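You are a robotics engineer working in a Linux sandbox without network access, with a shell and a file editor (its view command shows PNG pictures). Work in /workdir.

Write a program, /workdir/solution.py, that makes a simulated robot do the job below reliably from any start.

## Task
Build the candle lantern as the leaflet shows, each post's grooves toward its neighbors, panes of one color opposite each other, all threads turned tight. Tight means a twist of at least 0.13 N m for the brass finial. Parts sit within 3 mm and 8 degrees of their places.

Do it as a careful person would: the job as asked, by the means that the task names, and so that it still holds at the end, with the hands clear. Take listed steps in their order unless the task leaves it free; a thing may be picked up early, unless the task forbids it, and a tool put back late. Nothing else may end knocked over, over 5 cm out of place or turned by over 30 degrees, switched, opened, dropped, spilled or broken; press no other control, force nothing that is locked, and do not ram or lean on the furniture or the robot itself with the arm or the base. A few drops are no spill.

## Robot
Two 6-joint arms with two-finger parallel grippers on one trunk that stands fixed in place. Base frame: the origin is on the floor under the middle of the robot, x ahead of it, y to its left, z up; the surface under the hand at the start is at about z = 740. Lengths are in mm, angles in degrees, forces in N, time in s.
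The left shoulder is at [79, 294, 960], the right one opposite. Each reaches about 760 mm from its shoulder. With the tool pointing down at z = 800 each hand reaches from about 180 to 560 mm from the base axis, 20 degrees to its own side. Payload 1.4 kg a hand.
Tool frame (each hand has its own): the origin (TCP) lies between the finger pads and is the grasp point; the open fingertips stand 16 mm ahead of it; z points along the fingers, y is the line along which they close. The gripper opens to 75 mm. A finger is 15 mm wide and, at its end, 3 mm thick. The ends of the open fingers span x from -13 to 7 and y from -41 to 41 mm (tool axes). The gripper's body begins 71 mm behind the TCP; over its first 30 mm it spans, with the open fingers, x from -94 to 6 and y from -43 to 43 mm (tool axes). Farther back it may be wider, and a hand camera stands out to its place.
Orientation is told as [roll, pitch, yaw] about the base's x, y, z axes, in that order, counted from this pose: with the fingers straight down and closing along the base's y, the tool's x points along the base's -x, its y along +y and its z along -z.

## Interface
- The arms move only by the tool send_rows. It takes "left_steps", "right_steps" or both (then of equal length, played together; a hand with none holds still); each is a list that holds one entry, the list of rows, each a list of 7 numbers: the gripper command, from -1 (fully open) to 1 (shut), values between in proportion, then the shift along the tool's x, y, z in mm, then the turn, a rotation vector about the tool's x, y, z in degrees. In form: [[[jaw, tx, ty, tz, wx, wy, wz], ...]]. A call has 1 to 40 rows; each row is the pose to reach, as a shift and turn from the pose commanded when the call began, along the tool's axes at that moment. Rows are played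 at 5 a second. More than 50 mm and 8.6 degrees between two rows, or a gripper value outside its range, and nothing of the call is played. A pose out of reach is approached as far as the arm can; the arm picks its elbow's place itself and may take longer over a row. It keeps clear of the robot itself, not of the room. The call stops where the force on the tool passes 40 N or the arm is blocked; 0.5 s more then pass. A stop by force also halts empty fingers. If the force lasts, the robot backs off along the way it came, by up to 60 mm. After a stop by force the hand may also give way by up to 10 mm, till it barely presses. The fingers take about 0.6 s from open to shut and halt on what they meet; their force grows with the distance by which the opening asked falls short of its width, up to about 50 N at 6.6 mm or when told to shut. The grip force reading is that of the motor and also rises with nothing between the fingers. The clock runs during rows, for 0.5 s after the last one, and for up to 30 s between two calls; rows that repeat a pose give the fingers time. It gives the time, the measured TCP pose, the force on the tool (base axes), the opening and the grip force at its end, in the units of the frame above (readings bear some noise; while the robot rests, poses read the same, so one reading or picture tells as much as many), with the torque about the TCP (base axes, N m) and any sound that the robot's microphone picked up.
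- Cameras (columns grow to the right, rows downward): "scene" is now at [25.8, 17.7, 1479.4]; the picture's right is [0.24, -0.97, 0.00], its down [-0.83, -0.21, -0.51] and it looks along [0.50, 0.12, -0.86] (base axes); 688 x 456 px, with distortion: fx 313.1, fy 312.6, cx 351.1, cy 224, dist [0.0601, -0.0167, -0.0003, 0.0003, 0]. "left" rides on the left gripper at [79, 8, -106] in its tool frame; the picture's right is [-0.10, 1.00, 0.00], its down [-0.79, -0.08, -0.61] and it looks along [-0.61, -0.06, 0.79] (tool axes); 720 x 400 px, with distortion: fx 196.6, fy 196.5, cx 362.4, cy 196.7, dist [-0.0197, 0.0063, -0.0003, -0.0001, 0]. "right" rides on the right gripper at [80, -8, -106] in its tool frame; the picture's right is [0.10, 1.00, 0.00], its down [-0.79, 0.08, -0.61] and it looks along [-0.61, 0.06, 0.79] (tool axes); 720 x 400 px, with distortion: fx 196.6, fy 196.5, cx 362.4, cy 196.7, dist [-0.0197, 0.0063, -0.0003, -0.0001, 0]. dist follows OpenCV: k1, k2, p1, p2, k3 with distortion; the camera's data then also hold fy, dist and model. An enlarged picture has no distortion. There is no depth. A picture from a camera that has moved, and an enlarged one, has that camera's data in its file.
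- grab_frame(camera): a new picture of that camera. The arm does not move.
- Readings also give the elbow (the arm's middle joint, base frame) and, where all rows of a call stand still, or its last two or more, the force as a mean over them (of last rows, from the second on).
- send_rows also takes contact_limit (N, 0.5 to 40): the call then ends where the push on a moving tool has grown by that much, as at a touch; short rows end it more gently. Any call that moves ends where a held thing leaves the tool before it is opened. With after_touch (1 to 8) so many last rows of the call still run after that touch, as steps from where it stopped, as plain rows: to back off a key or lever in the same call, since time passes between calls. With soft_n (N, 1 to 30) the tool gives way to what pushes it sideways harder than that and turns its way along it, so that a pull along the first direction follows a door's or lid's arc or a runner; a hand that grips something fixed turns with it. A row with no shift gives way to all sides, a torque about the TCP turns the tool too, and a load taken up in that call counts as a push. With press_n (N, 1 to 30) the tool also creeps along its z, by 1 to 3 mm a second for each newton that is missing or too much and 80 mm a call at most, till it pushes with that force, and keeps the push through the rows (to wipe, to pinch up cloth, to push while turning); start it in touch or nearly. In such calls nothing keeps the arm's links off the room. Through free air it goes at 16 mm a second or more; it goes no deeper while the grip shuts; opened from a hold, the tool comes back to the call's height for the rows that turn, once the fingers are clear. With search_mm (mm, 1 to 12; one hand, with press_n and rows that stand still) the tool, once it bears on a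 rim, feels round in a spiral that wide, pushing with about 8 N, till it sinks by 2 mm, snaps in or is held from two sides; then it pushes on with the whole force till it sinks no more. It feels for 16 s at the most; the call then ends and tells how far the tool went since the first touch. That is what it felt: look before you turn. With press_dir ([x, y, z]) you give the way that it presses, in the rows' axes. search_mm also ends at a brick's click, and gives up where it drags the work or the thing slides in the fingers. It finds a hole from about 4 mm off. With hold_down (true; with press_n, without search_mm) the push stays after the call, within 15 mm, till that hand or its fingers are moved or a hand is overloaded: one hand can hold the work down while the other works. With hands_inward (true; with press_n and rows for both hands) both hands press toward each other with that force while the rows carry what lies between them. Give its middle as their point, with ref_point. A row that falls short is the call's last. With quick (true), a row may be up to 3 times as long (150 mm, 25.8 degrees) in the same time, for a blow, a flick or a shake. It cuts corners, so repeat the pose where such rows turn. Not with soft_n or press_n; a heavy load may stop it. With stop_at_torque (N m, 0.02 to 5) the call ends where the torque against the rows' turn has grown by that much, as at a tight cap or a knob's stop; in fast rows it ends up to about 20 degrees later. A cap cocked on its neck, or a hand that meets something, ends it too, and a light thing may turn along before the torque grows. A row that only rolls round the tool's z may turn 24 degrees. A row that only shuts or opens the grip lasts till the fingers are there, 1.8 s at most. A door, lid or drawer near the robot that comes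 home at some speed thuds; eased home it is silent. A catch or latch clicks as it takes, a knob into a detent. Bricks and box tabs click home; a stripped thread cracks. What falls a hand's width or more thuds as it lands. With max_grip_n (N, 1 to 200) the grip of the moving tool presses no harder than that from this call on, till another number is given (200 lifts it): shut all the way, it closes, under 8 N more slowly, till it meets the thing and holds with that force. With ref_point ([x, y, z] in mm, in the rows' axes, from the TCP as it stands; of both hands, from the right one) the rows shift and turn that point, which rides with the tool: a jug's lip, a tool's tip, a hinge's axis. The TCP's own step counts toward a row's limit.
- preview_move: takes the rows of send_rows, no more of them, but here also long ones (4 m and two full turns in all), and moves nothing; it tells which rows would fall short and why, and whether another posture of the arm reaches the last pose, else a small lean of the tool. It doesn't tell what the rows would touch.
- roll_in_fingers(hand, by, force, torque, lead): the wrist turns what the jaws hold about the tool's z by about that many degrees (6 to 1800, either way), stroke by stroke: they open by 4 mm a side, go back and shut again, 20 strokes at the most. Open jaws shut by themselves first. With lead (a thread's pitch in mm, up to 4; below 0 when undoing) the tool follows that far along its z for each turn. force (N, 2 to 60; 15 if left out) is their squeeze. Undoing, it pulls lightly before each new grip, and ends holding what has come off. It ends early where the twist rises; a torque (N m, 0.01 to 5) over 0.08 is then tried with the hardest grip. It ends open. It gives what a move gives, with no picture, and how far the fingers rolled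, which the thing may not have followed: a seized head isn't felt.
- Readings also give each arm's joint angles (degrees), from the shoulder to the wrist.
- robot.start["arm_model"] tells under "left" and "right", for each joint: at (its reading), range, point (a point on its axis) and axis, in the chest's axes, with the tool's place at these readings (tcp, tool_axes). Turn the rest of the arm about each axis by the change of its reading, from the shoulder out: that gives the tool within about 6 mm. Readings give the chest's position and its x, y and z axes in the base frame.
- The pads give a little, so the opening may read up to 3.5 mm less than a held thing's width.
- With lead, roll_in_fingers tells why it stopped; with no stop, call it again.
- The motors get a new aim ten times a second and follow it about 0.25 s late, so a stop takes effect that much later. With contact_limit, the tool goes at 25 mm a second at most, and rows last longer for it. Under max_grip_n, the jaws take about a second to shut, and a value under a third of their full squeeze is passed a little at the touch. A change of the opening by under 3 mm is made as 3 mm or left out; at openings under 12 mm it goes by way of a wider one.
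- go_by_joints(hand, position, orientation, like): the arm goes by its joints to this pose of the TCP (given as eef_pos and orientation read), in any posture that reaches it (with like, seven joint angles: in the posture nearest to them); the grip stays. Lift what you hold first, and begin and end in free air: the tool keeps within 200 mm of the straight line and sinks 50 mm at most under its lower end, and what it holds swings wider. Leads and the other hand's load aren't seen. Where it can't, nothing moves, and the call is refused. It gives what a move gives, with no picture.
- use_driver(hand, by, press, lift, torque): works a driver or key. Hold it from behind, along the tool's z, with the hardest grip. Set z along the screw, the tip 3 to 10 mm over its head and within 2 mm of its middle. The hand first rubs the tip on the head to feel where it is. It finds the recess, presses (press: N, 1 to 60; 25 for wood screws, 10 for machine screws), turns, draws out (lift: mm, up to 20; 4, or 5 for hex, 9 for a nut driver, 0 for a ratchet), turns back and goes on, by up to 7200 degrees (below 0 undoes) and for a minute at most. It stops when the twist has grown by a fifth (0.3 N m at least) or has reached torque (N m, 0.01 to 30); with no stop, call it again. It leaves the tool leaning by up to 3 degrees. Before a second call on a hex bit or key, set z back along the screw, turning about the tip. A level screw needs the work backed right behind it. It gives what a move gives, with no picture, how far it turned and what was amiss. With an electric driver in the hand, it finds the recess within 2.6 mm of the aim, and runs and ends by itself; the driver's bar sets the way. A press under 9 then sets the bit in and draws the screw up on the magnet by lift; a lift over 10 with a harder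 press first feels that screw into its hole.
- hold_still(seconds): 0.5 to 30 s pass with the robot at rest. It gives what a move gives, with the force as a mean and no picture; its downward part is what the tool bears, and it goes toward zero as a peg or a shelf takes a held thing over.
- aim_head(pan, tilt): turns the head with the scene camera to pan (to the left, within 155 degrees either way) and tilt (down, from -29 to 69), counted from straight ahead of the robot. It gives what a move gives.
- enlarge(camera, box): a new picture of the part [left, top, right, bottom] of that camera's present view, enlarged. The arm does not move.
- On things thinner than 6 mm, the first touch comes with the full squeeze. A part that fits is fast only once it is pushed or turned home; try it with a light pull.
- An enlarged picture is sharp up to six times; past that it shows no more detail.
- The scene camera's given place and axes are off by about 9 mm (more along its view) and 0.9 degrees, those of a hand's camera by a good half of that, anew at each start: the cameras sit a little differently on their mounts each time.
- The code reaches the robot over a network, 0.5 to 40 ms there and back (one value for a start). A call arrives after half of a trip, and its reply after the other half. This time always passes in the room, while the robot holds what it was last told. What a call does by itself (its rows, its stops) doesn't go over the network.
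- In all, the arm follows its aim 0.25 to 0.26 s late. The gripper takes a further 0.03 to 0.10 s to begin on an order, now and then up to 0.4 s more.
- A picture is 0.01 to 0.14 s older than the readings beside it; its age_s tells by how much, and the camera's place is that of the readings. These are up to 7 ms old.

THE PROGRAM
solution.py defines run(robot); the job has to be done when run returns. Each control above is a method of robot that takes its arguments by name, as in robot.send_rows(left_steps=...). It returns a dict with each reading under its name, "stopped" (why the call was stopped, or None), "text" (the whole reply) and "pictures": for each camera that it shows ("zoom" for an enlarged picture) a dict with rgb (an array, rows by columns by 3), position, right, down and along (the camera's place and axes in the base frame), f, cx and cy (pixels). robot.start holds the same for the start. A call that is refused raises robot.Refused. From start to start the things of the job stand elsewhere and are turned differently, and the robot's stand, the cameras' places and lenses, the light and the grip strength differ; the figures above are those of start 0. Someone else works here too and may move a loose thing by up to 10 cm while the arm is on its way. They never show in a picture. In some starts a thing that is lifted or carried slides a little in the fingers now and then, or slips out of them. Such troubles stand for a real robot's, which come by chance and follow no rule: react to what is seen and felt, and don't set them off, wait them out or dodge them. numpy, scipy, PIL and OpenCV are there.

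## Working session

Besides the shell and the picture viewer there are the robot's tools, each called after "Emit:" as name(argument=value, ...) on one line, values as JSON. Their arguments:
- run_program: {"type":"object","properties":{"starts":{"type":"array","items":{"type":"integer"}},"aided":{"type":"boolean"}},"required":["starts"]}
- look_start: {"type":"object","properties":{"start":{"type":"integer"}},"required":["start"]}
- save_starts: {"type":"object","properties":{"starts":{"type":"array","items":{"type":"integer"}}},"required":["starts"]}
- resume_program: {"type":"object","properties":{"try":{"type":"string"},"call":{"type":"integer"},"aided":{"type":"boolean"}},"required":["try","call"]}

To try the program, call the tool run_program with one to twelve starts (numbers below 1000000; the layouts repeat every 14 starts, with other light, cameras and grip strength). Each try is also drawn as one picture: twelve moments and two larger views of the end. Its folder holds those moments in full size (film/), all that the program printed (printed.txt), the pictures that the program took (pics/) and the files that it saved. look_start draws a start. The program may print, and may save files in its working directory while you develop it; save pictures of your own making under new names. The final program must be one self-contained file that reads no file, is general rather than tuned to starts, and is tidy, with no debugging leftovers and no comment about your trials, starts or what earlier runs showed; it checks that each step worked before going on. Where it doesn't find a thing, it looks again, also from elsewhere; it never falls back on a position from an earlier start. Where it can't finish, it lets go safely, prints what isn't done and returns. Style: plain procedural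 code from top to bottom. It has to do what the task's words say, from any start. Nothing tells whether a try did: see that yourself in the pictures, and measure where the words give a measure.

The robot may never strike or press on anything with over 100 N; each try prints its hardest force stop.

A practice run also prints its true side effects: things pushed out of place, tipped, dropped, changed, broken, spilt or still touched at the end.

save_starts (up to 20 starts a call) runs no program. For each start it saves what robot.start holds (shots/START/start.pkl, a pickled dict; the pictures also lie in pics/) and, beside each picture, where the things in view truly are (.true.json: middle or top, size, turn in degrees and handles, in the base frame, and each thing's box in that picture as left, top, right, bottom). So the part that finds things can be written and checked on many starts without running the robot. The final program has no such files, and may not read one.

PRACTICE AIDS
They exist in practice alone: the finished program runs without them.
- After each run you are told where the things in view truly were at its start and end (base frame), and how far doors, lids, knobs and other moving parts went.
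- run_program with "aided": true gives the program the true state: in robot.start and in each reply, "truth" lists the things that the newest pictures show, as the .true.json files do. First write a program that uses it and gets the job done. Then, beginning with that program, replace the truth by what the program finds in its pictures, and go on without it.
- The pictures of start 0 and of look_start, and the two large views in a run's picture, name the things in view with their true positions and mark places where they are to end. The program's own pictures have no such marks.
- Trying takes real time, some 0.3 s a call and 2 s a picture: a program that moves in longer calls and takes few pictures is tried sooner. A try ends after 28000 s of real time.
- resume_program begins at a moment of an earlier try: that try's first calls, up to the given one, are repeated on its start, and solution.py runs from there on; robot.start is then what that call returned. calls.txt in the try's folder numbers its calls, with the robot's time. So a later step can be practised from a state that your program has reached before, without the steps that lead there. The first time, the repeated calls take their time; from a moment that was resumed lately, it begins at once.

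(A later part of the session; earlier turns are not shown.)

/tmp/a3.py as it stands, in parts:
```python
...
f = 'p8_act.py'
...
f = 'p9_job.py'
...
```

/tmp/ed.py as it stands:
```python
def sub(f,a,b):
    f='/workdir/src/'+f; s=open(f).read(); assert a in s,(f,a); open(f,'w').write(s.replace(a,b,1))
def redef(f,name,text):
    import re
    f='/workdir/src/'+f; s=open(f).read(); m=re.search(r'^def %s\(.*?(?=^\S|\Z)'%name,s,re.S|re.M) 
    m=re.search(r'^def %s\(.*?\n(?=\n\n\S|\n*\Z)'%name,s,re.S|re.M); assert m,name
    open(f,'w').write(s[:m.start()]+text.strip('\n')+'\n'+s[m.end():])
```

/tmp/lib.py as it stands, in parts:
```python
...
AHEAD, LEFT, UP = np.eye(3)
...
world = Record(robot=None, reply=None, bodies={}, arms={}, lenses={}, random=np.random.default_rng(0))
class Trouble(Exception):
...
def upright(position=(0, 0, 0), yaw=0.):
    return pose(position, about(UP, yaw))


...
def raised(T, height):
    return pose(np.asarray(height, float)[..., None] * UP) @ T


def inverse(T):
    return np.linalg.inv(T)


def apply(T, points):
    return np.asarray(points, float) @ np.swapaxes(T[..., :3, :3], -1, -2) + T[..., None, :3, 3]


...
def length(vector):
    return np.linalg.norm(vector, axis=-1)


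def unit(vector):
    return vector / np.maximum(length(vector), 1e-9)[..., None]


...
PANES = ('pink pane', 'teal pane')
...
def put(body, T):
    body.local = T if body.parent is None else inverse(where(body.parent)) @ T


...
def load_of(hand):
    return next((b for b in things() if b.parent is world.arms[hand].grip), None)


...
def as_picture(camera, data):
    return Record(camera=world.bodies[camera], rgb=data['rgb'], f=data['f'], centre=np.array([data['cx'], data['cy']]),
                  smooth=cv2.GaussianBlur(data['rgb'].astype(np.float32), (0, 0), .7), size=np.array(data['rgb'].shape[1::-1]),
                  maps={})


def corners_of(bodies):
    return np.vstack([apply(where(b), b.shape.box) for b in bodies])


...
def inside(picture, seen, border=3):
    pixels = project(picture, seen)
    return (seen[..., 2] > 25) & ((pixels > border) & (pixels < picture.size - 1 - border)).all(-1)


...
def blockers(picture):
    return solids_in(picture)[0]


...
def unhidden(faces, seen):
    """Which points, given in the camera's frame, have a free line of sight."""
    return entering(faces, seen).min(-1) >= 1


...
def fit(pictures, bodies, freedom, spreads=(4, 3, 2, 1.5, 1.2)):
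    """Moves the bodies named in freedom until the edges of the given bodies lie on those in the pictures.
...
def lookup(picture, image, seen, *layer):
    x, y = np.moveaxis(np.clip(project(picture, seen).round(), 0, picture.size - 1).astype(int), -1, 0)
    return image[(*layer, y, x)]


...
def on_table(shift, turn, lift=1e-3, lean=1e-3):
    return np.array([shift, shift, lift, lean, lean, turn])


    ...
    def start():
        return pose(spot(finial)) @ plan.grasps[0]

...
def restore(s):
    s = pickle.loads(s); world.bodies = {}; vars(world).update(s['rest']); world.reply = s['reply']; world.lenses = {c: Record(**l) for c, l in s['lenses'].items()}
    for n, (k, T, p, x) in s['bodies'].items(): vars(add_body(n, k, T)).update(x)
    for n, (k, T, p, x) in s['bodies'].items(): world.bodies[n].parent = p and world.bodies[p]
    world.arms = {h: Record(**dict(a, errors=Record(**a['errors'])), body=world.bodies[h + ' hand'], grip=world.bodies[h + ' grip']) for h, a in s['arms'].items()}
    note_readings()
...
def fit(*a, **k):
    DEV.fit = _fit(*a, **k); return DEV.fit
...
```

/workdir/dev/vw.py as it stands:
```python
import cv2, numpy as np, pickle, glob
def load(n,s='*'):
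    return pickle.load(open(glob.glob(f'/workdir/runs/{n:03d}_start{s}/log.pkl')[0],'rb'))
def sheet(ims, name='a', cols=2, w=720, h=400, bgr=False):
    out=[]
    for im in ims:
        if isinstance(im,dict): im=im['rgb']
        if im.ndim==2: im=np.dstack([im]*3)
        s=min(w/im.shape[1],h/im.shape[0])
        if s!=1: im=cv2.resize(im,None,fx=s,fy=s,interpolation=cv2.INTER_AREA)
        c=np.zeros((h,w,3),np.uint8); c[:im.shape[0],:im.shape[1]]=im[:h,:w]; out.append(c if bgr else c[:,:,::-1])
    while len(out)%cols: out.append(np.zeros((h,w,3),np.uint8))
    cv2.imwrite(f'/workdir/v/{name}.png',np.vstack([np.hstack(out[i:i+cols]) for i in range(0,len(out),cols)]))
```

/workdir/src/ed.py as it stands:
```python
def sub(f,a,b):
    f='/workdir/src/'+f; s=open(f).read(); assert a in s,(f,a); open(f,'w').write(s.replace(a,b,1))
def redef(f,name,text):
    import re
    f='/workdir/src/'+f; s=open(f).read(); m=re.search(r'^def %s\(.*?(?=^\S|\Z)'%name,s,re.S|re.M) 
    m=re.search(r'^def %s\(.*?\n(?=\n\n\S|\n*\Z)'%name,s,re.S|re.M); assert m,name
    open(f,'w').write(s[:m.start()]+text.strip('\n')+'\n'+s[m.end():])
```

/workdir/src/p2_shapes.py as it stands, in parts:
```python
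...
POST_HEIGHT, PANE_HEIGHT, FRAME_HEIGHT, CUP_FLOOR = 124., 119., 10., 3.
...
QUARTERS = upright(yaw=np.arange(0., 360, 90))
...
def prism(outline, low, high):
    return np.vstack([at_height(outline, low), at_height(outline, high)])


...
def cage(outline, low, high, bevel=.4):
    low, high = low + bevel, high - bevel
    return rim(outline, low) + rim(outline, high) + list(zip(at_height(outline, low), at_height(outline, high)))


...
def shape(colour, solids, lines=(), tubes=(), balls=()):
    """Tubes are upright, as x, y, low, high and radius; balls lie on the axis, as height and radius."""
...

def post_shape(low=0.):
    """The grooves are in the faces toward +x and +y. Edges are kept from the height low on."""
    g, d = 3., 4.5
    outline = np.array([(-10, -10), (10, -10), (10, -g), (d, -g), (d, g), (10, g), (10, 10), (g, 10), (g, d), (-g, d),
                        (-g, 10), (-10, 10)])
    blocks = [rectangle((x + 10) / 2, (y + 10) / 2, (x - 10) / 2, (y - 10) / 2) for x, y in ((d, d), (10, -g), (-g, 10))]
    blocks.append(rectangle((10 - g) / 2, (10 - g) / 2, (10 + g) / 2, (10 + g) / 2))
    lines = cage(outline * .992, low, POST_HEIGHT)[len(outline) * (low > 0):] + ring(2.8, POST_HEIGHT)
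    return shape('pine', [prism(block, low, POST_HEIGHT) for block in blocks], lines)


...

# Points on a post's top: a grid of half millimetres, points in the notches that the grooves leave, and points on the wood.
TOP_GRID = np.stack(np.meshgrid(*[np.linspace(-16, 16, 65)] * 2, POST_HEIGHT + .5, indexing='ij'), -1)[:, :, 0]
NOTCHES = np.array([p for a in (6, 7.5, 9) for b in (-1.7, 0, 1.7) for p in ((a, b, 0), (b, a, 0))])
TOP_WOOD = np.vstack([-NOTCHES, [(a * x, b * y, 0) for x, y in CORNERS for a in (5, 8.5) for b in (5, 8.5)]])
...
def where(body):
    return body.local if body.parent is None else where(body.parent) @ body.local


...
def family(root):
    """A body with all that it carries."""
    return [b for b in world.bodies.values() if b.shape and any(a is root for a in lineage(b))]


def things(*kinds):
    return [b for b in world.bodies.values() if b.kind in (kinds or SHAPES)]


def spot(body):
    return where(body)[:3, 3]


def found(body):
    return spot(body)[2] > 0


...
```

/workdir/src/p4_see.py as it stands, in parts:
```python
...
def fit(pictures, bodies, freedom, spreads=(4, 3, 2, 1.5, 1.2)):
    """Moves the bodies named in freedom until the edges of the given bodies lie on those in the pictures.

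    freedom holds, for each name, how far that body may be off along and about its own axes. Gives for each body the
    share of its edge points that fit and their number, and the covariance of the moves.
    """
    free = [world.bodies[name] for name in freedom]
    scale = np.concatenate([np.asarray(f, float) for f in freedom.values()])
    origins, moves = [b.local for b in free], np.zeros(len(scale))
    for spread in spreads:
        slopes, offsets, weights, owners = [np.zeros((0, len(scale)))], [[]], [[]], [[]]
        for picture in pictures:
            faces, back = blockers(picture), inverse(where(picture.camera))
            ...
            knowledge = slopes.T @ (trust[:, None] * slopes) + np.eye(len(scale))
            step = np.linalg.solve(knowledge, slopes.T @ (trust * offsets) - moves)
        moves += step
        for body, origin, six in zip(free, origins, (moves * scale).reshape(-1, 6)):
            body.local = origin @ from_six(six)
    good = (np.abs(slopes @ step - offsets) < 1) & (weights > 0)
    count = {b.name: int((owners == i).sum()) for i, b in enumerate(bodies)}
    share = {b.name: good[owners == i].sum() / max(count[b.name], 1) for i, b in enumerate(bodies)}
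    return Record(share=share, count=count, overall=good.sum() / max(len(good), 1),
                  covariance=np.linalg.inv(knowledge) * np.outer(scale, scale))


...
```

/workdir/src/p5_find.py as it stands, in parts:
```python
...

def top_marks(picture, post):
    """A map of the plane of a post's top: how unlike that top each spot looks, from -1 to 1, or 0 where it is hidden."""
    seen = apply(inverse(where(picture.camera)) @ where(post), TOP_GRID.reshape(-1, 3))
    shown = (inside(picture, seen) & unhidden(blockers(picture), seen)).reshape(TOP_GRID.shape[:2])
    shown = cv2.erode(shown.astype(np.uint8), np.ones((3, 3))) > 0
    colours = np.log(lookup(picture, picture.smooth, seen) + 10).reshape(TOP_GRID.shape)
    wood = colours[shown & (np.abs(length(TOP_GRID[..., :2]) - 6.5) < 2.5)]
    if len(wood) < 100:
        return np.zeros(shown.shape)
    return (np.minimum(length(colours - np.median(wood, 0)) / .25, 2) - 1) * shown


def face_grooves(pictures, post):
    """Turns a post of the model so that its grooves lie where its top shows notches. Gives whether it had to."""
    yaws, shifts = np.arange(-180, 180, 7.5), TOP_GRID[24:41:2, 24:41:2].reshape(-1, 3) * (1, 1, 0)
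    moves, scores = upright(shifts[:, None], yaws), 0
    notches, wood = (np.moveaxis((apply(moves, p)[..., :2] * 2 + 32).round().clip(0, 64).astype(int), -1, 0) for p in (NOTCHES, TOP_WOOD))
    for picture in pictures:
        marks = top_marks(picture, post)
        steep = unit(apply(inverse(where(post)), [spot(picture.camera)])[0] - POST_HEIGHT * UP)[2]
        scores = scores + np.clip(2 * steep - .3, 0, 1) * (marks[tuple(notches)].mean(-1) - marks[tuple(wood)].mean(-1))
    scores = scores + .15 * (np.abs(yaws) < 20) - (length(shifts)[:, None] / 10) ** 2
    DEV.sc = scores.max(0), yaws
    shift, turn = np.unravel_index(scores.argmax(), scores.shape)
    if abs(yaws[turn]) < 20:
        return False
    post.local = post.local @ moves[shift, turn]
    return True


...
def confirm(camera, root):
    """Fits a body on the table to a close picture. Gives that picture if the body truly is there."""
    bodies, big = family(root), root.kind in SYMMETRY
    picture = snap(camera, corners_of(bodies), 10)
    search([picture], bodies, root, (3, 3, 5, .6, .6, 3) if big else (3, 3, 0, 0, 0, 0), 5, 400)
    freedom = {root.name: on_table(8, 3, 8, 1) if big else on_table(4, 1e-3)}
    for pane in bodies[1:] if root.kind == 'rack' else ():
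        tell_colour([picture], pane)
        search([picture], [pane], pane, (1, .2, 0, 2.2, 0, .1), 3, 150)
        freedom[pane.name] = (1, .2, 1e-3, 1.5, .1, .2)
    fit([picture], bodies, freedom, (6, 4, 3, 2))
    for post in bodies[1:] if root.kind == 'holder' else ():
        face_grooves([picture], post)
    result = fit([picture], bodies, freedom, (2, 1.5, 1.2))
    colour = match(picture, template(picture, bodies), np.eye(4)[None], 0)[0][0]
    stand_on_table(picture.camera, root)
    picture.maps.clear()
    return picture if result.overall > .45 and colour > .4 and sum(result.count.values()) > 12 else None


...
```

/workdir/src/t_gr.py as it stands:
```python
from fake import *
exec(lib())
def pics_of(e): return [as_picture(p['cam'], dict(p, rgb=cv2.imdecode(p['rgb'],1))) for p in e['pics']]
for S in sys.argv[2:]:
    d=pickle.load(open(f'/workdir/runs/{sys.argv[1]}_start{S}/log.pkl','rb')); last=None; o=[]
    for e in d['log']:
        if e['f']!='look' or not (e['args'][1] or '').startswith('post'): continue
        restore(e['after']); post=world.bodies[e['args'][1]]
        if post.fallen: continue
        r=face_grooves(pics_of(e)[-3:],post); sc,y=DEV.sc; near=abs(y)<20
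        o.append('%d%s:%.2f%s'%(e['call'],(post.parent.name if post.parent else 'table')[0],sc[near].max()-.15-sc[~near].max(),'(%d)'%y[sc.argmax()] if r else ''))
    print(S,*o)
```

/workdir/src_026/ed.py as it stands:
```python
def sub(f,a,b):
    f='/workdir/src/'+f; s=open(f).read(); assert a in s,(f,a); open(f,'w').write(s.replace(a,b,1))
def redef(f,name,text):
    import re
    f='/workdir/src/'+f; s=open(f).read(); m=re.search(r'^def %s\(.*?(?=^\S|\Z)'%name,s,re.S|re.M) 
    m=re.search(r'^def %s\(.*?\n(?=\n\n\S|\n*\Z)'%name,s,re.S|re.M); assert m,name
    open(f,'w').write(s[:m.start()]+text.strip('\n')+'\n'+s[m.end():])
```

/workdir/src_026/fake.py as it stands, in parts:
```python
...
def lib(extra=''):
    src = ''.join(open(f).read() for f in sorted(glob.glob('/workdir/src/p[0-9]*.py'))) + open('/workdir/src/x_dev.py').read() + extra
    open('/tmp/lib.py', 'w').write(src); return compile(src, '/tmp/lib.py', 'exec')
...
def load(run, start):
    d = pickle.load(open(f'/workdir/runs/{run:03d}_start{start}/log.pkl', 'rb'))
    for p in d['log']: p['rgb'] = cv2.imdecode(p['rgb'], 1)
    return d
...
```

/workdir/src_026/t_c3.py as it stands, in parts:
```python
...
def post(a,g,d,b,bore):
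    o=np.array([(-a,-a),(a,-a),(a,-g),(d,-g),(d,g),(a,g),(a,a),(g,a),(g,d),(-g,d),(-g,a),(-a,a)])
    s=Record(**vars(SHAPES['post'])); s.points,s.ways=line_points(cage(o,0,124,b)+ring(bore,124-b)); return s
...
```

View /workdir/v/p.png

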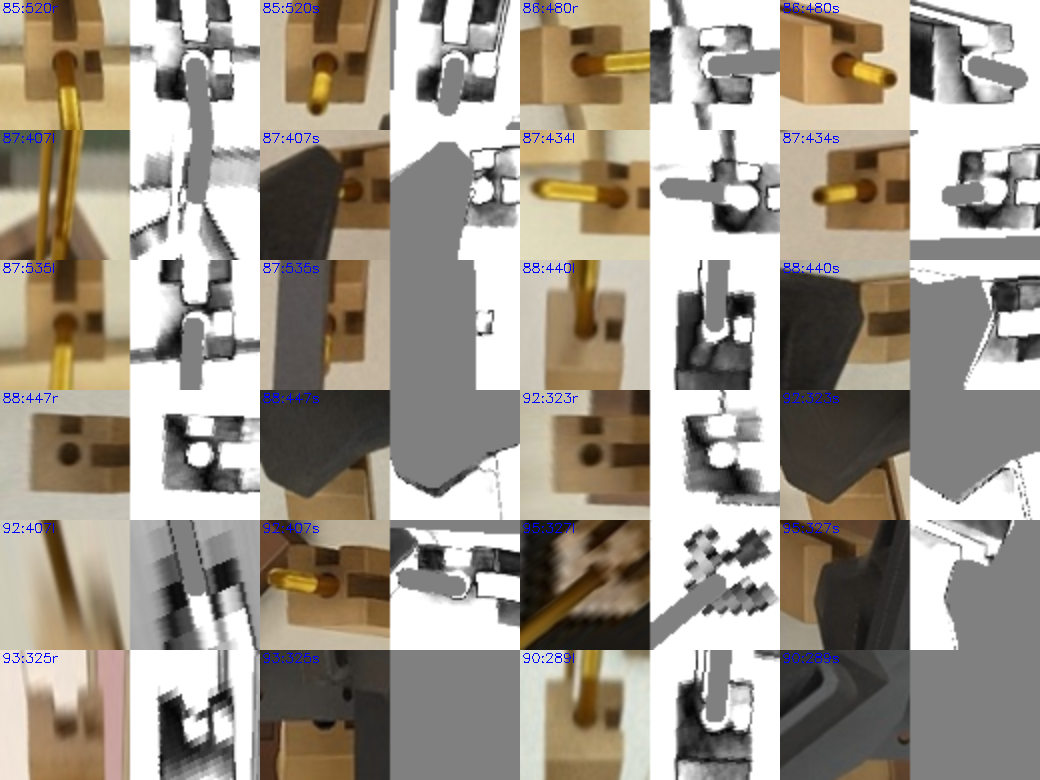

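```bash
cd /workdir/src; python3 - <<'E'
from ed import *
redef('p5_find.py','top_marks','''def notch_marks(picture, post, moves):
    """For moves of a post, how much more its top looks notched toward +x and +y than toward -x and -y."""
    seen = apply(inverse(where(picture.camera)) @ where(post), TOP_GRID.reshape(-1, 3))
    shown = (inside(picture, seen) & unhidden(blockers(picture), seen)).reshape(TOP_GRID.shape[:2])
    colours = cv2.blur(np.log(lookup(picture, picture.smooth, seen) + 10).reshape(TOP_GRID.shape), (4, 4))
    spots = apply(moves[..., None, :, :] @ QUARTERS, [(7.3, 0, 0), (7.3, 6.3, 0), (7.3, -6.3, 0)])
    spots = tuple(np.moveaxis((spots[..., :2] * 2 + 32).round().clip(0, 64).astype(int), -1, 0))
    middle, left, right = np.moveaxis(colours[spots], -2, 0)
    marks = np.clip(np.minimum(length(middle - left), length(middle - right)) / .35 - length(left - right), 0, 1)
    return np.where(cv2.erode(shown.astype(np.uint8), np.ones((5, 5)))[spots].all(-1), marks, .4) @ (1, 1, -1, -1)
''')
redef('p5_find.py','face_grooves','''def face_grooves(pictures, post):
    """Turns a post of the model so that its grooves lie where its top shows notches. Gives whether it had to."""
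    yaws = np.arange(-180, 180, 90 if post.parent is world.bodies['base'] else 7.5)
    shifts = TOP_GRID[28:37:2, 28:37:2].reshape(-1, 3) * (1, 1, 0)
    scores = .3 * (np.abs(yaws) < 25)
    for picture in pictures:
        steep = unit(apply(inverse(where(post)), [spot(picture.camera)])[0] - POST_HEIGHT * UP)[2]
        marks = notch_marks(picture, post, upright(shifts[:, None], yaws)) - (length(shifts)[:, None] / 5) ** 2
        scores = scores + np.clip(3 * steep - .6, 0, 1) * marks.max(0)
    DEV.sc = scores, yaws
    yaw = yaws[scores.argmax()] * (abs(yaws[scores.argmax()]) > 25)
    post.local = post.local @ upright(yaw=yaw)
    return yaw != 0
''')
sub('p2_shapes.py',"""
# Points on a post's top: a grid of half millimetres, points in the notches that the grooves leave, and points on the wood.
""","")
import re
s=open('p2_shapes.py').read(); s=re.sub(r'NOTCHES = .*\nTOP_WOOD = .*\n','',s); s=s.replace("}TOP_GRID","}\nTOP_GRID"); open('p2_shapes.py','w').write(s)
E
grep -n "TOP_GRID" -B2 -A2 p2_shapes.py; grep -n "^QUARTERS" p*.py; sed -i 's/near=abs(y)<20/near=abs(y)<25/; s/sc\[near\].max()-.15/sc[near].max()-.3/' t_gr.py; OMP_NUM_THREADS=1 python3 t_gr.py 045 $(seq 85 96)
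```

```text
180-    'finial': shape('brass', [], ring(10.6, .2) + ring(10.6, 12), [(0, 0, 0, 12, 10.7)], [(18.9, 6.3)]),
181-}
182:TOP_GRID = np.stack(np.meshgrid(*[np.linspace(-16, 16, 65)] * 2, POST_HEIGHT + .5, indexing='ij'), -1)[:, :, 0]
183-
184-
p2_shapes.py:12:QUARTERS = upright(yaw=np.arange(0., 360, 90))
85 263h:0.36 301b:0.69 308h:0.33 370t:0.36 408b:1.47 415h:0.31 447b:0.39 454h:0.48 498b:0.58 505b:1.56 520b:1.47
86 262h:0.80 306b:0.64 313h:0.93 351b:0.47 357h:0.53 389b:1.59 396h:0.57 473b:0.56 480b:1.49 495b:0.20
87 279h:0.59 323b:0.80 330h:0.60 362b:1.45 369h:0.00 407b:-0.46(-90) 414b:-0.41(-90) 429b:-1.08(-180) 434b:1.47 449b:1.44 454b:-0.48(-90) 469b:0.07 475h:0.25 513b:0.53 520b:1.22 535b:0.52
88 293h:0.18 343b:1.17 350h:0.06 402b:0.31 408h:0.31 440b:0.20 447h:0.03 497b:1.20 503b:1.20 518b:1.83
89 224h:0.66 256b:1.30 263h:0.30 313b:0.73 320h:0.44 358b:0.95 365h:0.17 408b:0.90 415b:1.57 430b:1.75
90 218h:0.39 250b:0.40 257h:0.05 289b:0.77 296h:0.26 328b:1.10 335h:0.14 373b:0.51 379b:1.84 394b:-0.15
91 288h:0.25 326b:0.17 333h:0.29 383b:0.58 390h:0.05 428b:0.91 435h:0.29 467b:0.83 474b:1.56 489b:0.56
92 228h:0.59 266b:1.20 272h:0.83 316b:0.44 323h:-0.15 362b:0.41 369h:-0.01 407b:0.93 414b:1.35 429b:2.29
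93 223h:0.12 273b:0.52 280h:-0.01 318b:0.98 325h:0.00 357b:0.47 364h:0.00 403b:0.57 410b:1.28 425b:1.63
94 218h:0.16 290h:-0.86(-157) 334b:-2.27(-180) 340h:0.36 410b:0.37 416h:0.31 460b:0.41 467h:0.00 499b:0.08
95 238h:0.19 282b:1.24 289h:0.16 327b:1.03 334h:-0.21 367b:1.20 374h:0.34 424b:1.66 430b:1.64 445b:1.78
96 235h:-0.37(37) 273b:1.29 280h:0.53 318b:1.04 325h:0.81 375b:1.16 382h:-0.13 412b:2.23 418b:1.56 433b:1.71
```

```bash
cd /workdir/src; sed -n 150,304p p6z_hunt.py
```

```text
        sixes = world.random.normal(0, step, (3000, 6)) * np.repeat((7, 14), 3) * (world.random.uniform(size=(3000, 6)) < .6)
        middles = middle_of(kind, parents)
        children = pose(middles) @ from_six(sixes) @ pose(-middles) @ parents
        T = np.concatenate([T, children[:1500], lowered(children[1500:])])
    scores = piecewise(lambda part: score(part, 3), T, 2000)
    best = fittest(T, scores, count, 1)
    return Record(poses=T[best], scores=scores[best], score=lambda pose_: score(pose_[None], 3)[0])


def wick_shows(pictures, T):
    """How clearly the pictures show a wick on a candle in the pose T."""
    total = 0
    for picture in pictures:
        seen = apply(inverse(where(picture.camera)) @ T, np.arange(70., 76)[:, None] * UP)
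        if inside(picture, seen, 9).all() and unhidden(blockers(picture), seen).all():
            across = np.arange(-4, 4.1, .25)[:, None, None] * unit(np.cross(seen[-1] - seen[0], seen[0]))
            light = np.log(lookup(picture, picture.smooth, seen + across).mean((1, 2)) + 8)
            left, right = light[:-14] - light[7:-7], light[14:] - light[7:-7]
            total += np.sqrt(np.maximum(left * right, 0).max()) - .05
    return total


def lies_flat(body):
    return body.kind in PANES and abs(where(body)[2, 1]) > .9993 and middle_of(body.kind, where(body))[2] < TABLE + 5.5


def settle_in(body):
    """Notes how a part that was found lies: in a seat, upright on the table, or fallen."""
    if body.kind not in ROUND and lean_of(body.local) > 90:
        body.local = body.local @ FLIPS[body.kind]
    for parent, seat in berths(body.kind):
        miss = inverse(where(parent) @ seat) @ body.local
        if lean_of(miss) < 6 and length(miss[:2, 3]) < 4 and abs(miss[2, 3]) < 8:
            attach(body, parent)
            return
    body.fallen = lean_of(body.local) > 7 or abs(body.local[2, 3] - TABLE) > 4 or body.kind in PANES
    if not body.fallen:
        body.local = upright((*middle_of(body.kind, body.local)[:2], TABLE), yaw_of(body.local))
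    elif lies_flat(body):
        body.local = upright((*middle_of(body.kind, body.local)[:2], TABLE), bearing(body.local[:3, 2]) - 90) @ FLAT
    elif body.kind in ROUND:
        body.local = body.local @ upright(yaw=bearing(body.local[2, :2]))


FLIPS = {kind: about_middle(kind, about(unit(AHEAD + LEFT * (kind == 'post')), 180)) for kind in RESTING}


def free_hands():
    return [hand for hand, arm in world.arms.items() if arm.calibrated and not load_of(hand)]


def inspect(body, T, least=LIKELY):
    """Looks from three sides at a place where a lost part may lie, about in the pose T. Gives whether it is there."""
    middle, body.local = middle_of(body.kind, T), T
    points = apply(T, aspects(body.kind).inner[:12])
    for hand in sorted(free_hands(), key=lambda h: length(middle - shoulder(h))):
        watch(hand, points, unit(np.array([.2, -SIDE[hand], -1])), ignore=[body])
    body.local = NOWHERE
    hands = [hand for hand in free_hands() if in_view(hand, hand_pose(hand), points).mean() > .5]
    pictures = [snap(camera, middle + all_round(14) * (body.shape.radius + 30), 0) for camera in hands + ['scene']]
    return recognise(pictures, body, T, least)


def recognise(pictures, body, T, least):
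    """Fits a lost part to close pictures of the place round the pose T. Gives whether it is there."""
    places = middle_of(body.kind, T) + world.random.normal(0, 8 + body.shape.radius / 6, (25000, 3))
    guesses, fits = likeliest(pictures, body, places, [T], 4), []
    alike = QUARTERS if body.kind == 'post' else [pose(), FLIPS[body.kind]] if body.kind in ROUND else [pose()]
    for guess in guesses.poses[guesses.scores > guesses.scores[0] - .25]:
        for turn in alike:
            body.local = guess @ turn
            result = fit(pictures, [body], {body.name: np.repeat((3, 4), 3)}, (4, 3, 2, 1.5))
            fits.append(Record(pose=body.local, share=result.overall, score=guesses.score(body.local)))
    best = max(fits, key=lambda f: f.score + f.share)
    body.local = best.pose
    if body.kind == 'candle':
        body.local = max(best.pose, best.pose @ FLIPS['candle'], key=lambda T: wick_shows(pictures, T))
    if best.score > least and best.share > .35:
        settle_in(body)
    else:
        body.local = NOWHERE
        body.hints.append(best)
    return found(body)


def find_lost(picture, lost):
    """Looks for lost things all over a picture, and inspects the places where parts may lie."""
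    leads = []
    for body in [b for b in lost if not found(b)]:
        if body.kind not in RESTING:
            find(picture, body)
            continue
        places = world.random.uniform(WORK_AREA.min(0), WORK_AREA.max(0), (150000, 3))
        if body.last is not None:
            places[:60000] = middle_of(body.kind, body.last) + world.random.normal(0, 80, (60000, 3))
        places[:, 2], reach = TABLE, 660 + body.shape.radius / 2
        places = places[inside(picture, apply(inverse(where(picture.camera)), places), -40) & (distance_to_arms(places) < reach)]
        guesses = likeliest([picture], body, places[:90000], [], 8)
        leads += [(score, body, T) for score, T in zip(guesses.scores, guesses.poses) if score > LIKELY and distance_to_arms(middle_of(body.kind, T)) < reach]
    tried = []
    for _, body, T in sorted(leads, key=lambda lead: -lead[0]):
        place = middle_of(body.kind, T)
        before = [p for kind, p in tried if kind == body.kind]
        if not found(body) and len(before) < 4 and all(length(place - p) > 30 for p in before):
            tried.append((body.kind, place))
            inspect(body, T, SURE)


def seek_from_above(lost):
    """Looks for things with the hand cameras, first where the scene camera cannot see."""
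    points = WORK_AREA[(distance_to_arms(WORK_AREA) < 720) & (room_on_table(WORK_AREA) > 10)] + 12 * UP
    points = points[floor_points().query(points[:, :2])[0] > 12]
    hidden = ~in_sight(spot(world.bodies['scene']), points, surroundings('left', postures=[]))
    points = np.vstack([thin(points[hidden], 110), thin(points, 90)])
    weights = np.where(np.arange(len(points)) < min(hidden.sum(), 110), 1, .15)
    for body in [b for b in lost if b.last is not None]:
        weights *= 1 + 4 * (length(points[:, :2] - body.last[:2, 3]) < 130)
    for _ in range(8 if free_hands() else 0):
        if all(map(found, lost)):
            break
        park_both()
        views = {hand: best_view(hand, points, weights) for hand in free_hands()}
        hand = max(views, key=lambda h: views[h][1] @ weights)
        joints, shown = views[hand]
        weights[shown] *= .05
        if shown.any() and try_travel(hand, joints, 35):
            settle(hand)
            find_lost(mosaic(hand, np.vstack([points[shown] + offset for offset in prism(rectangle(30, 30), -12, 60)])), lost)


def resurvey(suspect=None):
    """With both arms aside, checks that the things are where the model has them, and seeks those that are not."""
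    park_both()
    rest()
    for root in [b for b in standing() if b.parent is None]:
        shown = in_sight(spot(world.bodies['scene']), thin(skin_points([root]), 60), surroundings('left', family(root)))
        if root.fallen or ((root.kind not in ROUND or shown.mean() > .5) and not confirm('scene', root)):
            lose(root)
    if suspect and suspect.kind in RESTING and any(suspect is b for b in standing()):
        lose(suspect)
    lost = [b for b in things() if b.parent is None and not found(b)]
    lost.sort(key=lambda b: b.kind in RESTING)
    if lost:
        find_lost(overview(), lost)
    for body in lost:
        if not found(body) and body.kind in RESTING and body.last is not None:
            inspect(body, raised(body.last, -max(gap_under(body.kind, body.last, supports()), 0)), SURE)
    if not all(map(found, lost)):
        seek_from_above(lost)
    for body in lost:
        if not found(body) and body.hints:
            inspect(body, max(body.hints, key=lambda hint: hint.score).pose)
    park_both()
```

```bash
cd /workdir/src; awk '$1>=365 && $1<=475' /workdir/runs/045_start87/trace.txt | grep -vE "^ *[0-9]+ +[0-9]+s travel|  watch" | sed 's/  */ /g' | cut -c1-170
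```

```text
 366 471s look l n3 base 0.91/697 post 0 0.95/243 drift 1.0/0.2 off 0.5 at [-50.4 -49.3 15.7 0.2 0. 0.3]
 366 471s carry post 2 left tilt 55 cost 1.5 to [-50. 50. 15. -0. -0. -90.] real 519
 372 480s look l n2 holder 0.92/97 post 2 0.93/168 drift 2.2/0.1 off 0.6 at [25.3 -0.4 12.2 -0.2 -0.1 0.2]
 374 483s feel_way left 0.0 [ 1.2 -0.3 0.2]
 375 485s feel_way left 0.0 [ 0.7 -1.4 -0.1]
 377 487s take width 19.4
 385 501s look l n3 post 2 0.75/516 base 0.86/378 drift 0.8/0.1 off 0.6 slide [ 0.7 0.4 1.5 -0.6 -125.6 -0. ] miss [ 0.1 -0.5 155.5 0.4 -0.3 0.8]
 387 504s feel_way left 0.0 [0.1 0.6 0.6]
 391 505s look l n3 post 2 0.74/546 base 0.88/375 drift 0.5/0.1 off 0.9 slide [ 0.5 0. -0.2 -0.3 -125.2 -0.1] miss [ -0.8 -0.7 150.7 0.2 0. 0.6]
 393 507s feel_way left 0.0 [0.3 1.1 0.6]
 397 508s look l n3 post 2 0.79/562 base 0.90/367 drift 0.6/0.2 off 0.3 slide [ 5. -0. 3.4 -0.1 -125.3 -0.2] miss [ -0.5 -0. 143.7 0.2 0. 0.3]
 398 510s feel_way left 0.0 [-0.4 0.2 -1. ]
 399 512s feel_way left 0.0 [0.7 0. 0.4]
 403 513s look l n3 post 2 0.79/560 base 0.90/362 drift 0.6/0.2 off 0.4 slide [ -0.3 0. -0.1 -0.1 -125.2 -0.2] miss [ -0.6 0.4 136.7 0.1 -0. 0.3]
 404 519s feel_way left 0.0 [-1.1 2.3 3.8]
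 405 520s STOP in row 2 touch [-0.7 1. 1.4]
 405 520s feel_way left 15.2 [-0.7 1. 1.4]
 411 524s look l n3 base 0.88/404 post 2 0.69/654 drift 1.0/0.1 off 0.5 at [-50.2 50. 25.8 -0.1 -0.2 -89.4]
 411 524s carry post 2 left tilt 20 cost 0.6 to [-50. 50. 15. -0. -0. -90.] real 579
 417 532s look l n2 base 0.90/553 post 2 0.66/491 drift 0.9/0.1 off 1.3 at [-50.6 50.1 23.9 -0.1 0.1 -89.3]
 419 536s feel_way left 0.0 [-0.5 0.8 0.3]
 420 537s feel_way left 0.0 [-0.1 0.2 0.1]
 422 540s take width 19.4
 426 542s look l n2 post 2 0.73/420 base 0.91/567 drift 0.3/0.0 off 0.3 slide [ 1.8 1.1 2.4 -0.4 -160.4 -0.1] miss [-0.1 -1. 6. -0.3 -0.2 0.5]
 427 544s STOP in row 4 touch [-0.8 0.4 -0.5]
 427 544s feel_way left 8.7 [-0.8 0.4 -0.5]
 432 548s look l n2 base 0.91/548 post 2 0.65/482 drift 0.6/0.1 off 0.9 at [-51.1 50.3 24.5 -0. 0.2 -89.1]
 432 548s carry post 2 left tilt 20 cost 0.6 to [-50. 50. 15. -0. -0. -90.] real 605
 437 553s look l n2 base 0.92/520 post 2 0.70/605 drift 2.1/0.2 off 0.1 at [-50.8 49.9 23.4 -0.1 -0. -89.2]
 439 556s feel_way left 0.0 [-0.5 0.2 0.3]
 440 558s feel_way left 0.0 [-0.5 1.4 0.3]
 442 560s take width 19.6
 446 563s look l n2 post 2 0.72/535 base 0.93/542 drift 1.6/0.1 off 0.4 slide [ -0.1 0. -1. 0.4 -159. -0.4] miss [ 0.9 -0.4 9.5 0.1 -0.7 -0.2]
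 447 565s STOP in row 3 touch [0. 0.4 0. ]
 447 565s feel_way left 11.8 [0. 0.4 0. ]
 452 568s look l n2 base 0.90/520 post 2 0.70/606 drift 0.8/0.1 off 0.7 at [-50.3 49.3 23.6 -0.2 -0.3 -90.3]
 452 568s carry post 2 left tilt 20 cost 0.6 to [-50. 50. 15. -0. -0. -90.] real 634
 457 574s look l n2 base 0.90/548 post 2 0.64/492 drift 0.9/0.1 off 0.4 at [-50.8 49.8 24. -0.3 -0.1 -89.5]
 459 577s feel_way left 0.0 [0. 0. 0.5]
 460 579s feel_way left 0.0 [0. 1.6 0.3]
 462 581s take width 19.4
 466 584s look l n2 post 2 0.79/404 base 0.88/571 drift 0.9/0.1 off 0.6 slide [ 2.6 0.3 7.1 -0.1 -160. -0.2] miss [-0.3 -0.2 1.9 0. 0.2 0.2]
 467 585s STOP in row 3 touch [-0.1 0. 0.3]
 467 585s feel_way left 3.8 [-0.1 0. 0.3]
 472 589s look l n2 base 0.90/560 post 2 0.77/457 drift 0.7/0.1 off 0.5 at [-50.2 50.6 15.7 0.1 0.1 -89.5]
 472 589s carry post 1 right tilt 35 cost 4.1 to [50. 50. 15. 0. 0. 90.] real 662
```

```bash
cd /workdir/src; cat > t_gh.py <<'E'
from fake import *
exec(lib())
def pics_of(e): return [as_picture(p['cam'], dict(p, rgb=cv2.imdecode(p['rgb'],1))) for p in e['pics']]
for S in sys.argv[2:]:
    d=pickle.load(open(f'/workdir/runs/{sys.argv[1]}_start{S}/log.pkl','rb')); o=[]; n=0
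    for e in d['log']:
        if e['f']!='look' or e['call']>800: continue
        restore(e['after']); hand,sub=e['args']; body=load_of(hand) or sub and world.bodies[sub]
        if not body or body.kind not in PANES+('post',) or body.fallen or not e['pics']: continue
        pics=pics_of(e); start=where(body); f=[]
        for drop in (0,5,10,15):
            put(body,raised(start,-drop)); s=fit(pics,[body],{body.name:on_table(.3,.3,2,.2)},(3,2,1.2)).overall; f.append((s,start[2,3]-where(body)[2,3]))
        b=max(f); n+=1
        if b[0]>f[0][0] and abs(b[1]-f[0][1])>1.5: o.append('%d%s:%.2f+%.2f(%.0f)'%(e['call'],body.name[:2]+('H' if load_of(hand) else ''),f[0][0],b[0]-f[0][0],b[1]))
    print(S,n,*o)
E
OMP_NUM_THREADS=1 python3 t_gh.py 045 85 86 87 88 89 90 & OMP_NUM_THREADS=1 python3 t_gh.py 045 91 92 93 94 95 96; wait
```

```text
91 54 357poH:0.85+0.01(4)
92 53
93 52
94 71 290po:0.66+0.01(4)
95 53
96 52
85 65
86 60 635pa:0.93+0.01(9)
87 62 381poH:0.73+0.04(17) 387poH:0.73+0.06(17) 393poH:0.78+0.03(11) 399poH:0.78+0.02(11) 407po:0.70+0.04(10) 414po:0.67+0.11(8) 423poH:0.73+0.03(5) 429po:0.66+0.03(9) 434po:0.70+0.08(8) 443poH:0.73+0.01(9) 449po:0.69+0.09(8) 454po:0.64+0.04(8)
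88 60
89 69 628pa:0.88+0.01(5) 673pa:0.77+0.03(4)
90 48
```

```bash
cd /workdir/src; python3 - <<'E'
from ed import *
sub('p4_see.py',"overall=good.sum() / max(len(good), 1),\n","overall=good.sum() / max(len(good), 1),\n                  support=good @ slopes ** 2 / ((slopes ** 2).sum(0) + 1e-9),")
sub('p4_see.py',"support=good @ slopes ** 2 / ((slopes ** 2).sum(0) + 1e-9),                  covariance","support=good @ slopes ** 2 / ((slopes ** 2).sum(0) + 1e-9), covariance")
sub('p4_see.py',"share of its edge points that fit and their number, and the covariance of the moves.","share of its edge points that fit and their number, for each move the share among the points that bear on it, and\n    the covariance of the moves.")
E
sed -i 's/(3,2,1.2)).overall/(3,2,1.2)).support[2]/' t_gh.py
OMP_NUM_THREADS=1 python3 t_gh.py 045 85 86 87 88 89 90 & OMP_NUM_THREADS=1 python3 t_gh.py 045 91 92 93 94 95 96; wait
```

```text
91 54 597paH:0.66+0.25(11) 654paH:0.50+0.02(10)
92 53
93 52
94 71
95 53
96 52 343poH:0.42+0.01(9) 367poH:0.44+0.01(4) 560paH:0.59+0.07(16)
85 65 740paH:0.34+0.10(10) 746paH:0.37+0.01(15) 758paH:0.28+0.26(15) 765paH:0.32+0.00(15) 771paH:0.29+0.19(10) 783paH:0.36+0.02(5) 789paH:0.33+0.05(10)
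86 60 615paH:0.62+0.03(7)
87 62 381poH:0.10+0.73(7) 387poH:0.06+0.81(17) 393poH:0.81+0.06(11) 399poH:0.85+0.01(11) 407po:0.42+0.23(10) 414po:0.29+0.65(8) 423poH:0.40+0.43(5) 429po:0.40+0.48(9) 434po:0.31+0.69(8) 443poH:0.39+0.35(9) 449po:0.33+0.62(8) 454po:0.48+0.33(8)
88 60 459poH:0.35+0.16(5) 465poH:0.39+0.09(10) 471poH:0.37+0.08(15) 483poH:0.55+0.03(6) 489poH:0.47+0.05(5)
89 69 344poH:0.37+0.06(6)
90 48 275poH:0.54+0.04(3) 308poH:0.61+0.03(9) 320poH:0.49+0.16(5)
```

```bash
cd /workdir/src; python3 - <<'E'
from ed import *
sub('p5_find.py',"""    yaws = np.arange(-180, 180, 90 if post.parent is world.bodies['base'] else 7.5)
""","""    yaws = np.arange(-180, 180, 90 if post.last is None or post.parent is world.bodies['base'] else 7.5)
""")
sub('p5_find.py',"""    for post in bodies[1:] if root.kind == 'holder' else ():
        face_grooves([picture], post)
""","""    for post in [b for b in bodies if b.kind == 'post']:
        face_grooves([picture], post)
""")
redef('p2_shapes.py','post_shape',open('p2_shapes.py').read().split('def post_shape')[1].split('\n\n\n')[0].join(['def post_shape','']).replace('(low=0.)','()').replace(' Edges are kept from the height low on.','').replace("cage(outline * .992, low, POST_HEIGHT)[len(outline) * (low > 0):]","cage(outline * .992, 0, POST_HEIGHT)").replace("prism(block, low,","prism(block, 0,"))
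E
cat > t_gq.py <<'E'
from fake import *
import glob
exec(lib())
for f in sorted(glob.glob(f'/workdir/runs/{sys.argv[1]}_start*/log.pkl')):
    d=pickle.load(open(f,'rb')); o=[]
    for e in [e for e in d['log'] if e['f']=='resurvey'][:5]:
        restore(e['after'])
        for root in things('base','holder'):
            posts=[b for b in family(root) if b.kind=='post']
            if not posts or not found(root) or any(b.kind=='frame' for b in family(root)): continue
            best=None
            for p in e['pics']:
                if p['cam']!='scene': continue
                s=apply(inverse(where(world.bodies['scene'])),corners_of(family(root))); px=s[:,:2]/s[:,2:]*p['f']+(p['cx'],p['cy'])
                im=cv2.imdecode(p['rgb'],1); c=np.abs((px.min(0)+px.max(0))/2-np.array(im.shape[1::-1])/2).max()
                if best is None or c<best[0]: best=(c,p,im)
            if best[0]>40: continue
            pic=as_picture('scene',dict(best[1],rgb=best[2])); fit([pic],family(root),{root.name:on_table(8,3,8,1)},(6,4,3,2)); r=[]
            for post in posts:
                post.last=None; t=face_grooves([pic],post); sc,y=DEV.sc; r.append('%.1f%s'%(np.sort(sc-.3*(y==0))[-1]-np.sort(sc-.3*(y==0))[-2],'(%d)'%y[(sc-.3*(y==0)).argmax()] if y[(sc-.3*(y==0)).argmax()] else ''))
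            o.append('%d%s:'%(e['call'],root.name[0])+','.join(r))
    print(f.split('/')[-2],*o)
E
OMP_NUM_THREADS=1 python3 t_gq.py 045 & OMP_NUM_THREADS=1 python3 t_gq.py 027; wait
```

```text
045_start85 76h:0.9,1.8,1.9,1.4 102h:0.9,1.7,2.0,1.4 319h:0.9,1.6 319b:0.8
045_start86 78h:0.8,1.5,1.6,1.4
045_start87 76h:1.2,1.5,1.5,1.4 203h:1.3,1.7,1.5,1.4
045_start88 78h:1.0,1.2,2.0,2.0 131h:1.0,1.2,2.0,2.0 159h:1.0,1.4,1.9,2.0
045_start89 76h:0.7,1.3,1.2,1.3
045_start90 76h:1.3,1.8,1.9,1.3
045_start91 77h:1.4,1.5,1.4,1.3
045_start92 76h:0.9,1.2,1.4,2.0
045_start93 76h:1.4,1.8,1.2,1.4
045_start94 76h:1.6,1.5,1.5,1.4 228h:1.5,1.5,1.9,0.1 856b:0.5,1.5,1.0,0.8(-90) 1023b:1.1,1.4,1.3,1.1(-90) 1184b:1.2,1.5,1.0,1.0(-90)
045_start95 76h:1.1,1.5,1.6,1.3
045_start96 75h:1.1,1.4,2.0,1.9
027_start70 76h:0.9,1.5,1.5,1.3 105h:0.8,1.4,1.6,1.5 209h:0.8,1.5,1.5,1.6 302h:1.4,1.5 302b:1.2 344h:1.4 344b:1.2
027_start71 76h:0.8,1.8,1.6,1.4 105h:0.8,1.8,1.6,1.5 166h:0.8,1.9,1.6,1.6 207h:0.8,1.8,1.6,1.5 294h:0.8,1.9,1.6,1.5
027_start72 78h:0.8,1.4,1.5,1.3 143h:0.7,1.4,1.4,1.3 195h:0.8,1.4,1.5,1.3 272h:0.9,1.5,1.5,1.4 415h:1.0,1.4,1.0,1.3
027_start73 76h:1.1,1.5,1.5,1.3 105h:1.2,1.7,1.5,1.3 194h:1.1,1.5,1.5,1.4 232h:1.1,1.8,1.5,1.3 256h:1.1,1.6,1.5,1.3
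027_start74 76h:0.9,1.3,2.0,2.0 105h:0.9,1.3,2.0,2.0 174h:0.9,1.3,2.0,2.0 229h:0.9,1.3,2.0,2.0 326h:0.9,1.3,2.0,2.0
027_start75 73h:1.0,1.2,1.3,1.4 101h:1.1,1.1,1.3,1.4 183h:1.1,1.2,1.3,1.4 271h:1.0,1.1,1.3,1.3 336h:1.1,1.2,1.2,1.3
027_start76 76h:1.2,1.9,2.0,1.5 94h:1.4,1.9,1.9,1.4 137h:1.3,1.8,2.0,1.4 223h:1.4,1.8,1.4 289h:1.4,1.8
027_start77 78h:1.2,1.0,1.4,1.4 116h:1.3,1.0,1.5,1.4 228h:1.2,1.4,1.4 338h:1.1,1.5,1.3 338b:1.1 385h:1.1,1.5 385b:1.1
027_start78 76h:0.8,1.2,1.5,2.0 124h:1.2,1.6,2.0 190h:1.6,2.0 254h:1.5,1.3 328h:1.8,2.0
027_start79 76h:1.5,1.9,1.2,1.3 106h:1.5,1.9,1.2,1.3 168h:1.5,1.8,1.2,1.3 216h:1.5,1.8,1.2,1.3 265h:1.5,1.9,1.2,1.3
027_start80 78h:1.5,1.5,1.6,1.3 111h:1.5,1.4,1.6,1.3 282h:1.5,1.4,1.6,1.3 328h:1.6,1.4,1.7,1.3 648h:1.4,1.5,1.9
027_start81 76h:1.3,1.5,1.7,1.3 106h:1.2,1.5,1.6,1.5 149h:1.4,1.5,1.6,1.3 186h:1.2,1.5,1.6,1.3 249h:1.2,1.6,1.6,1.3
```

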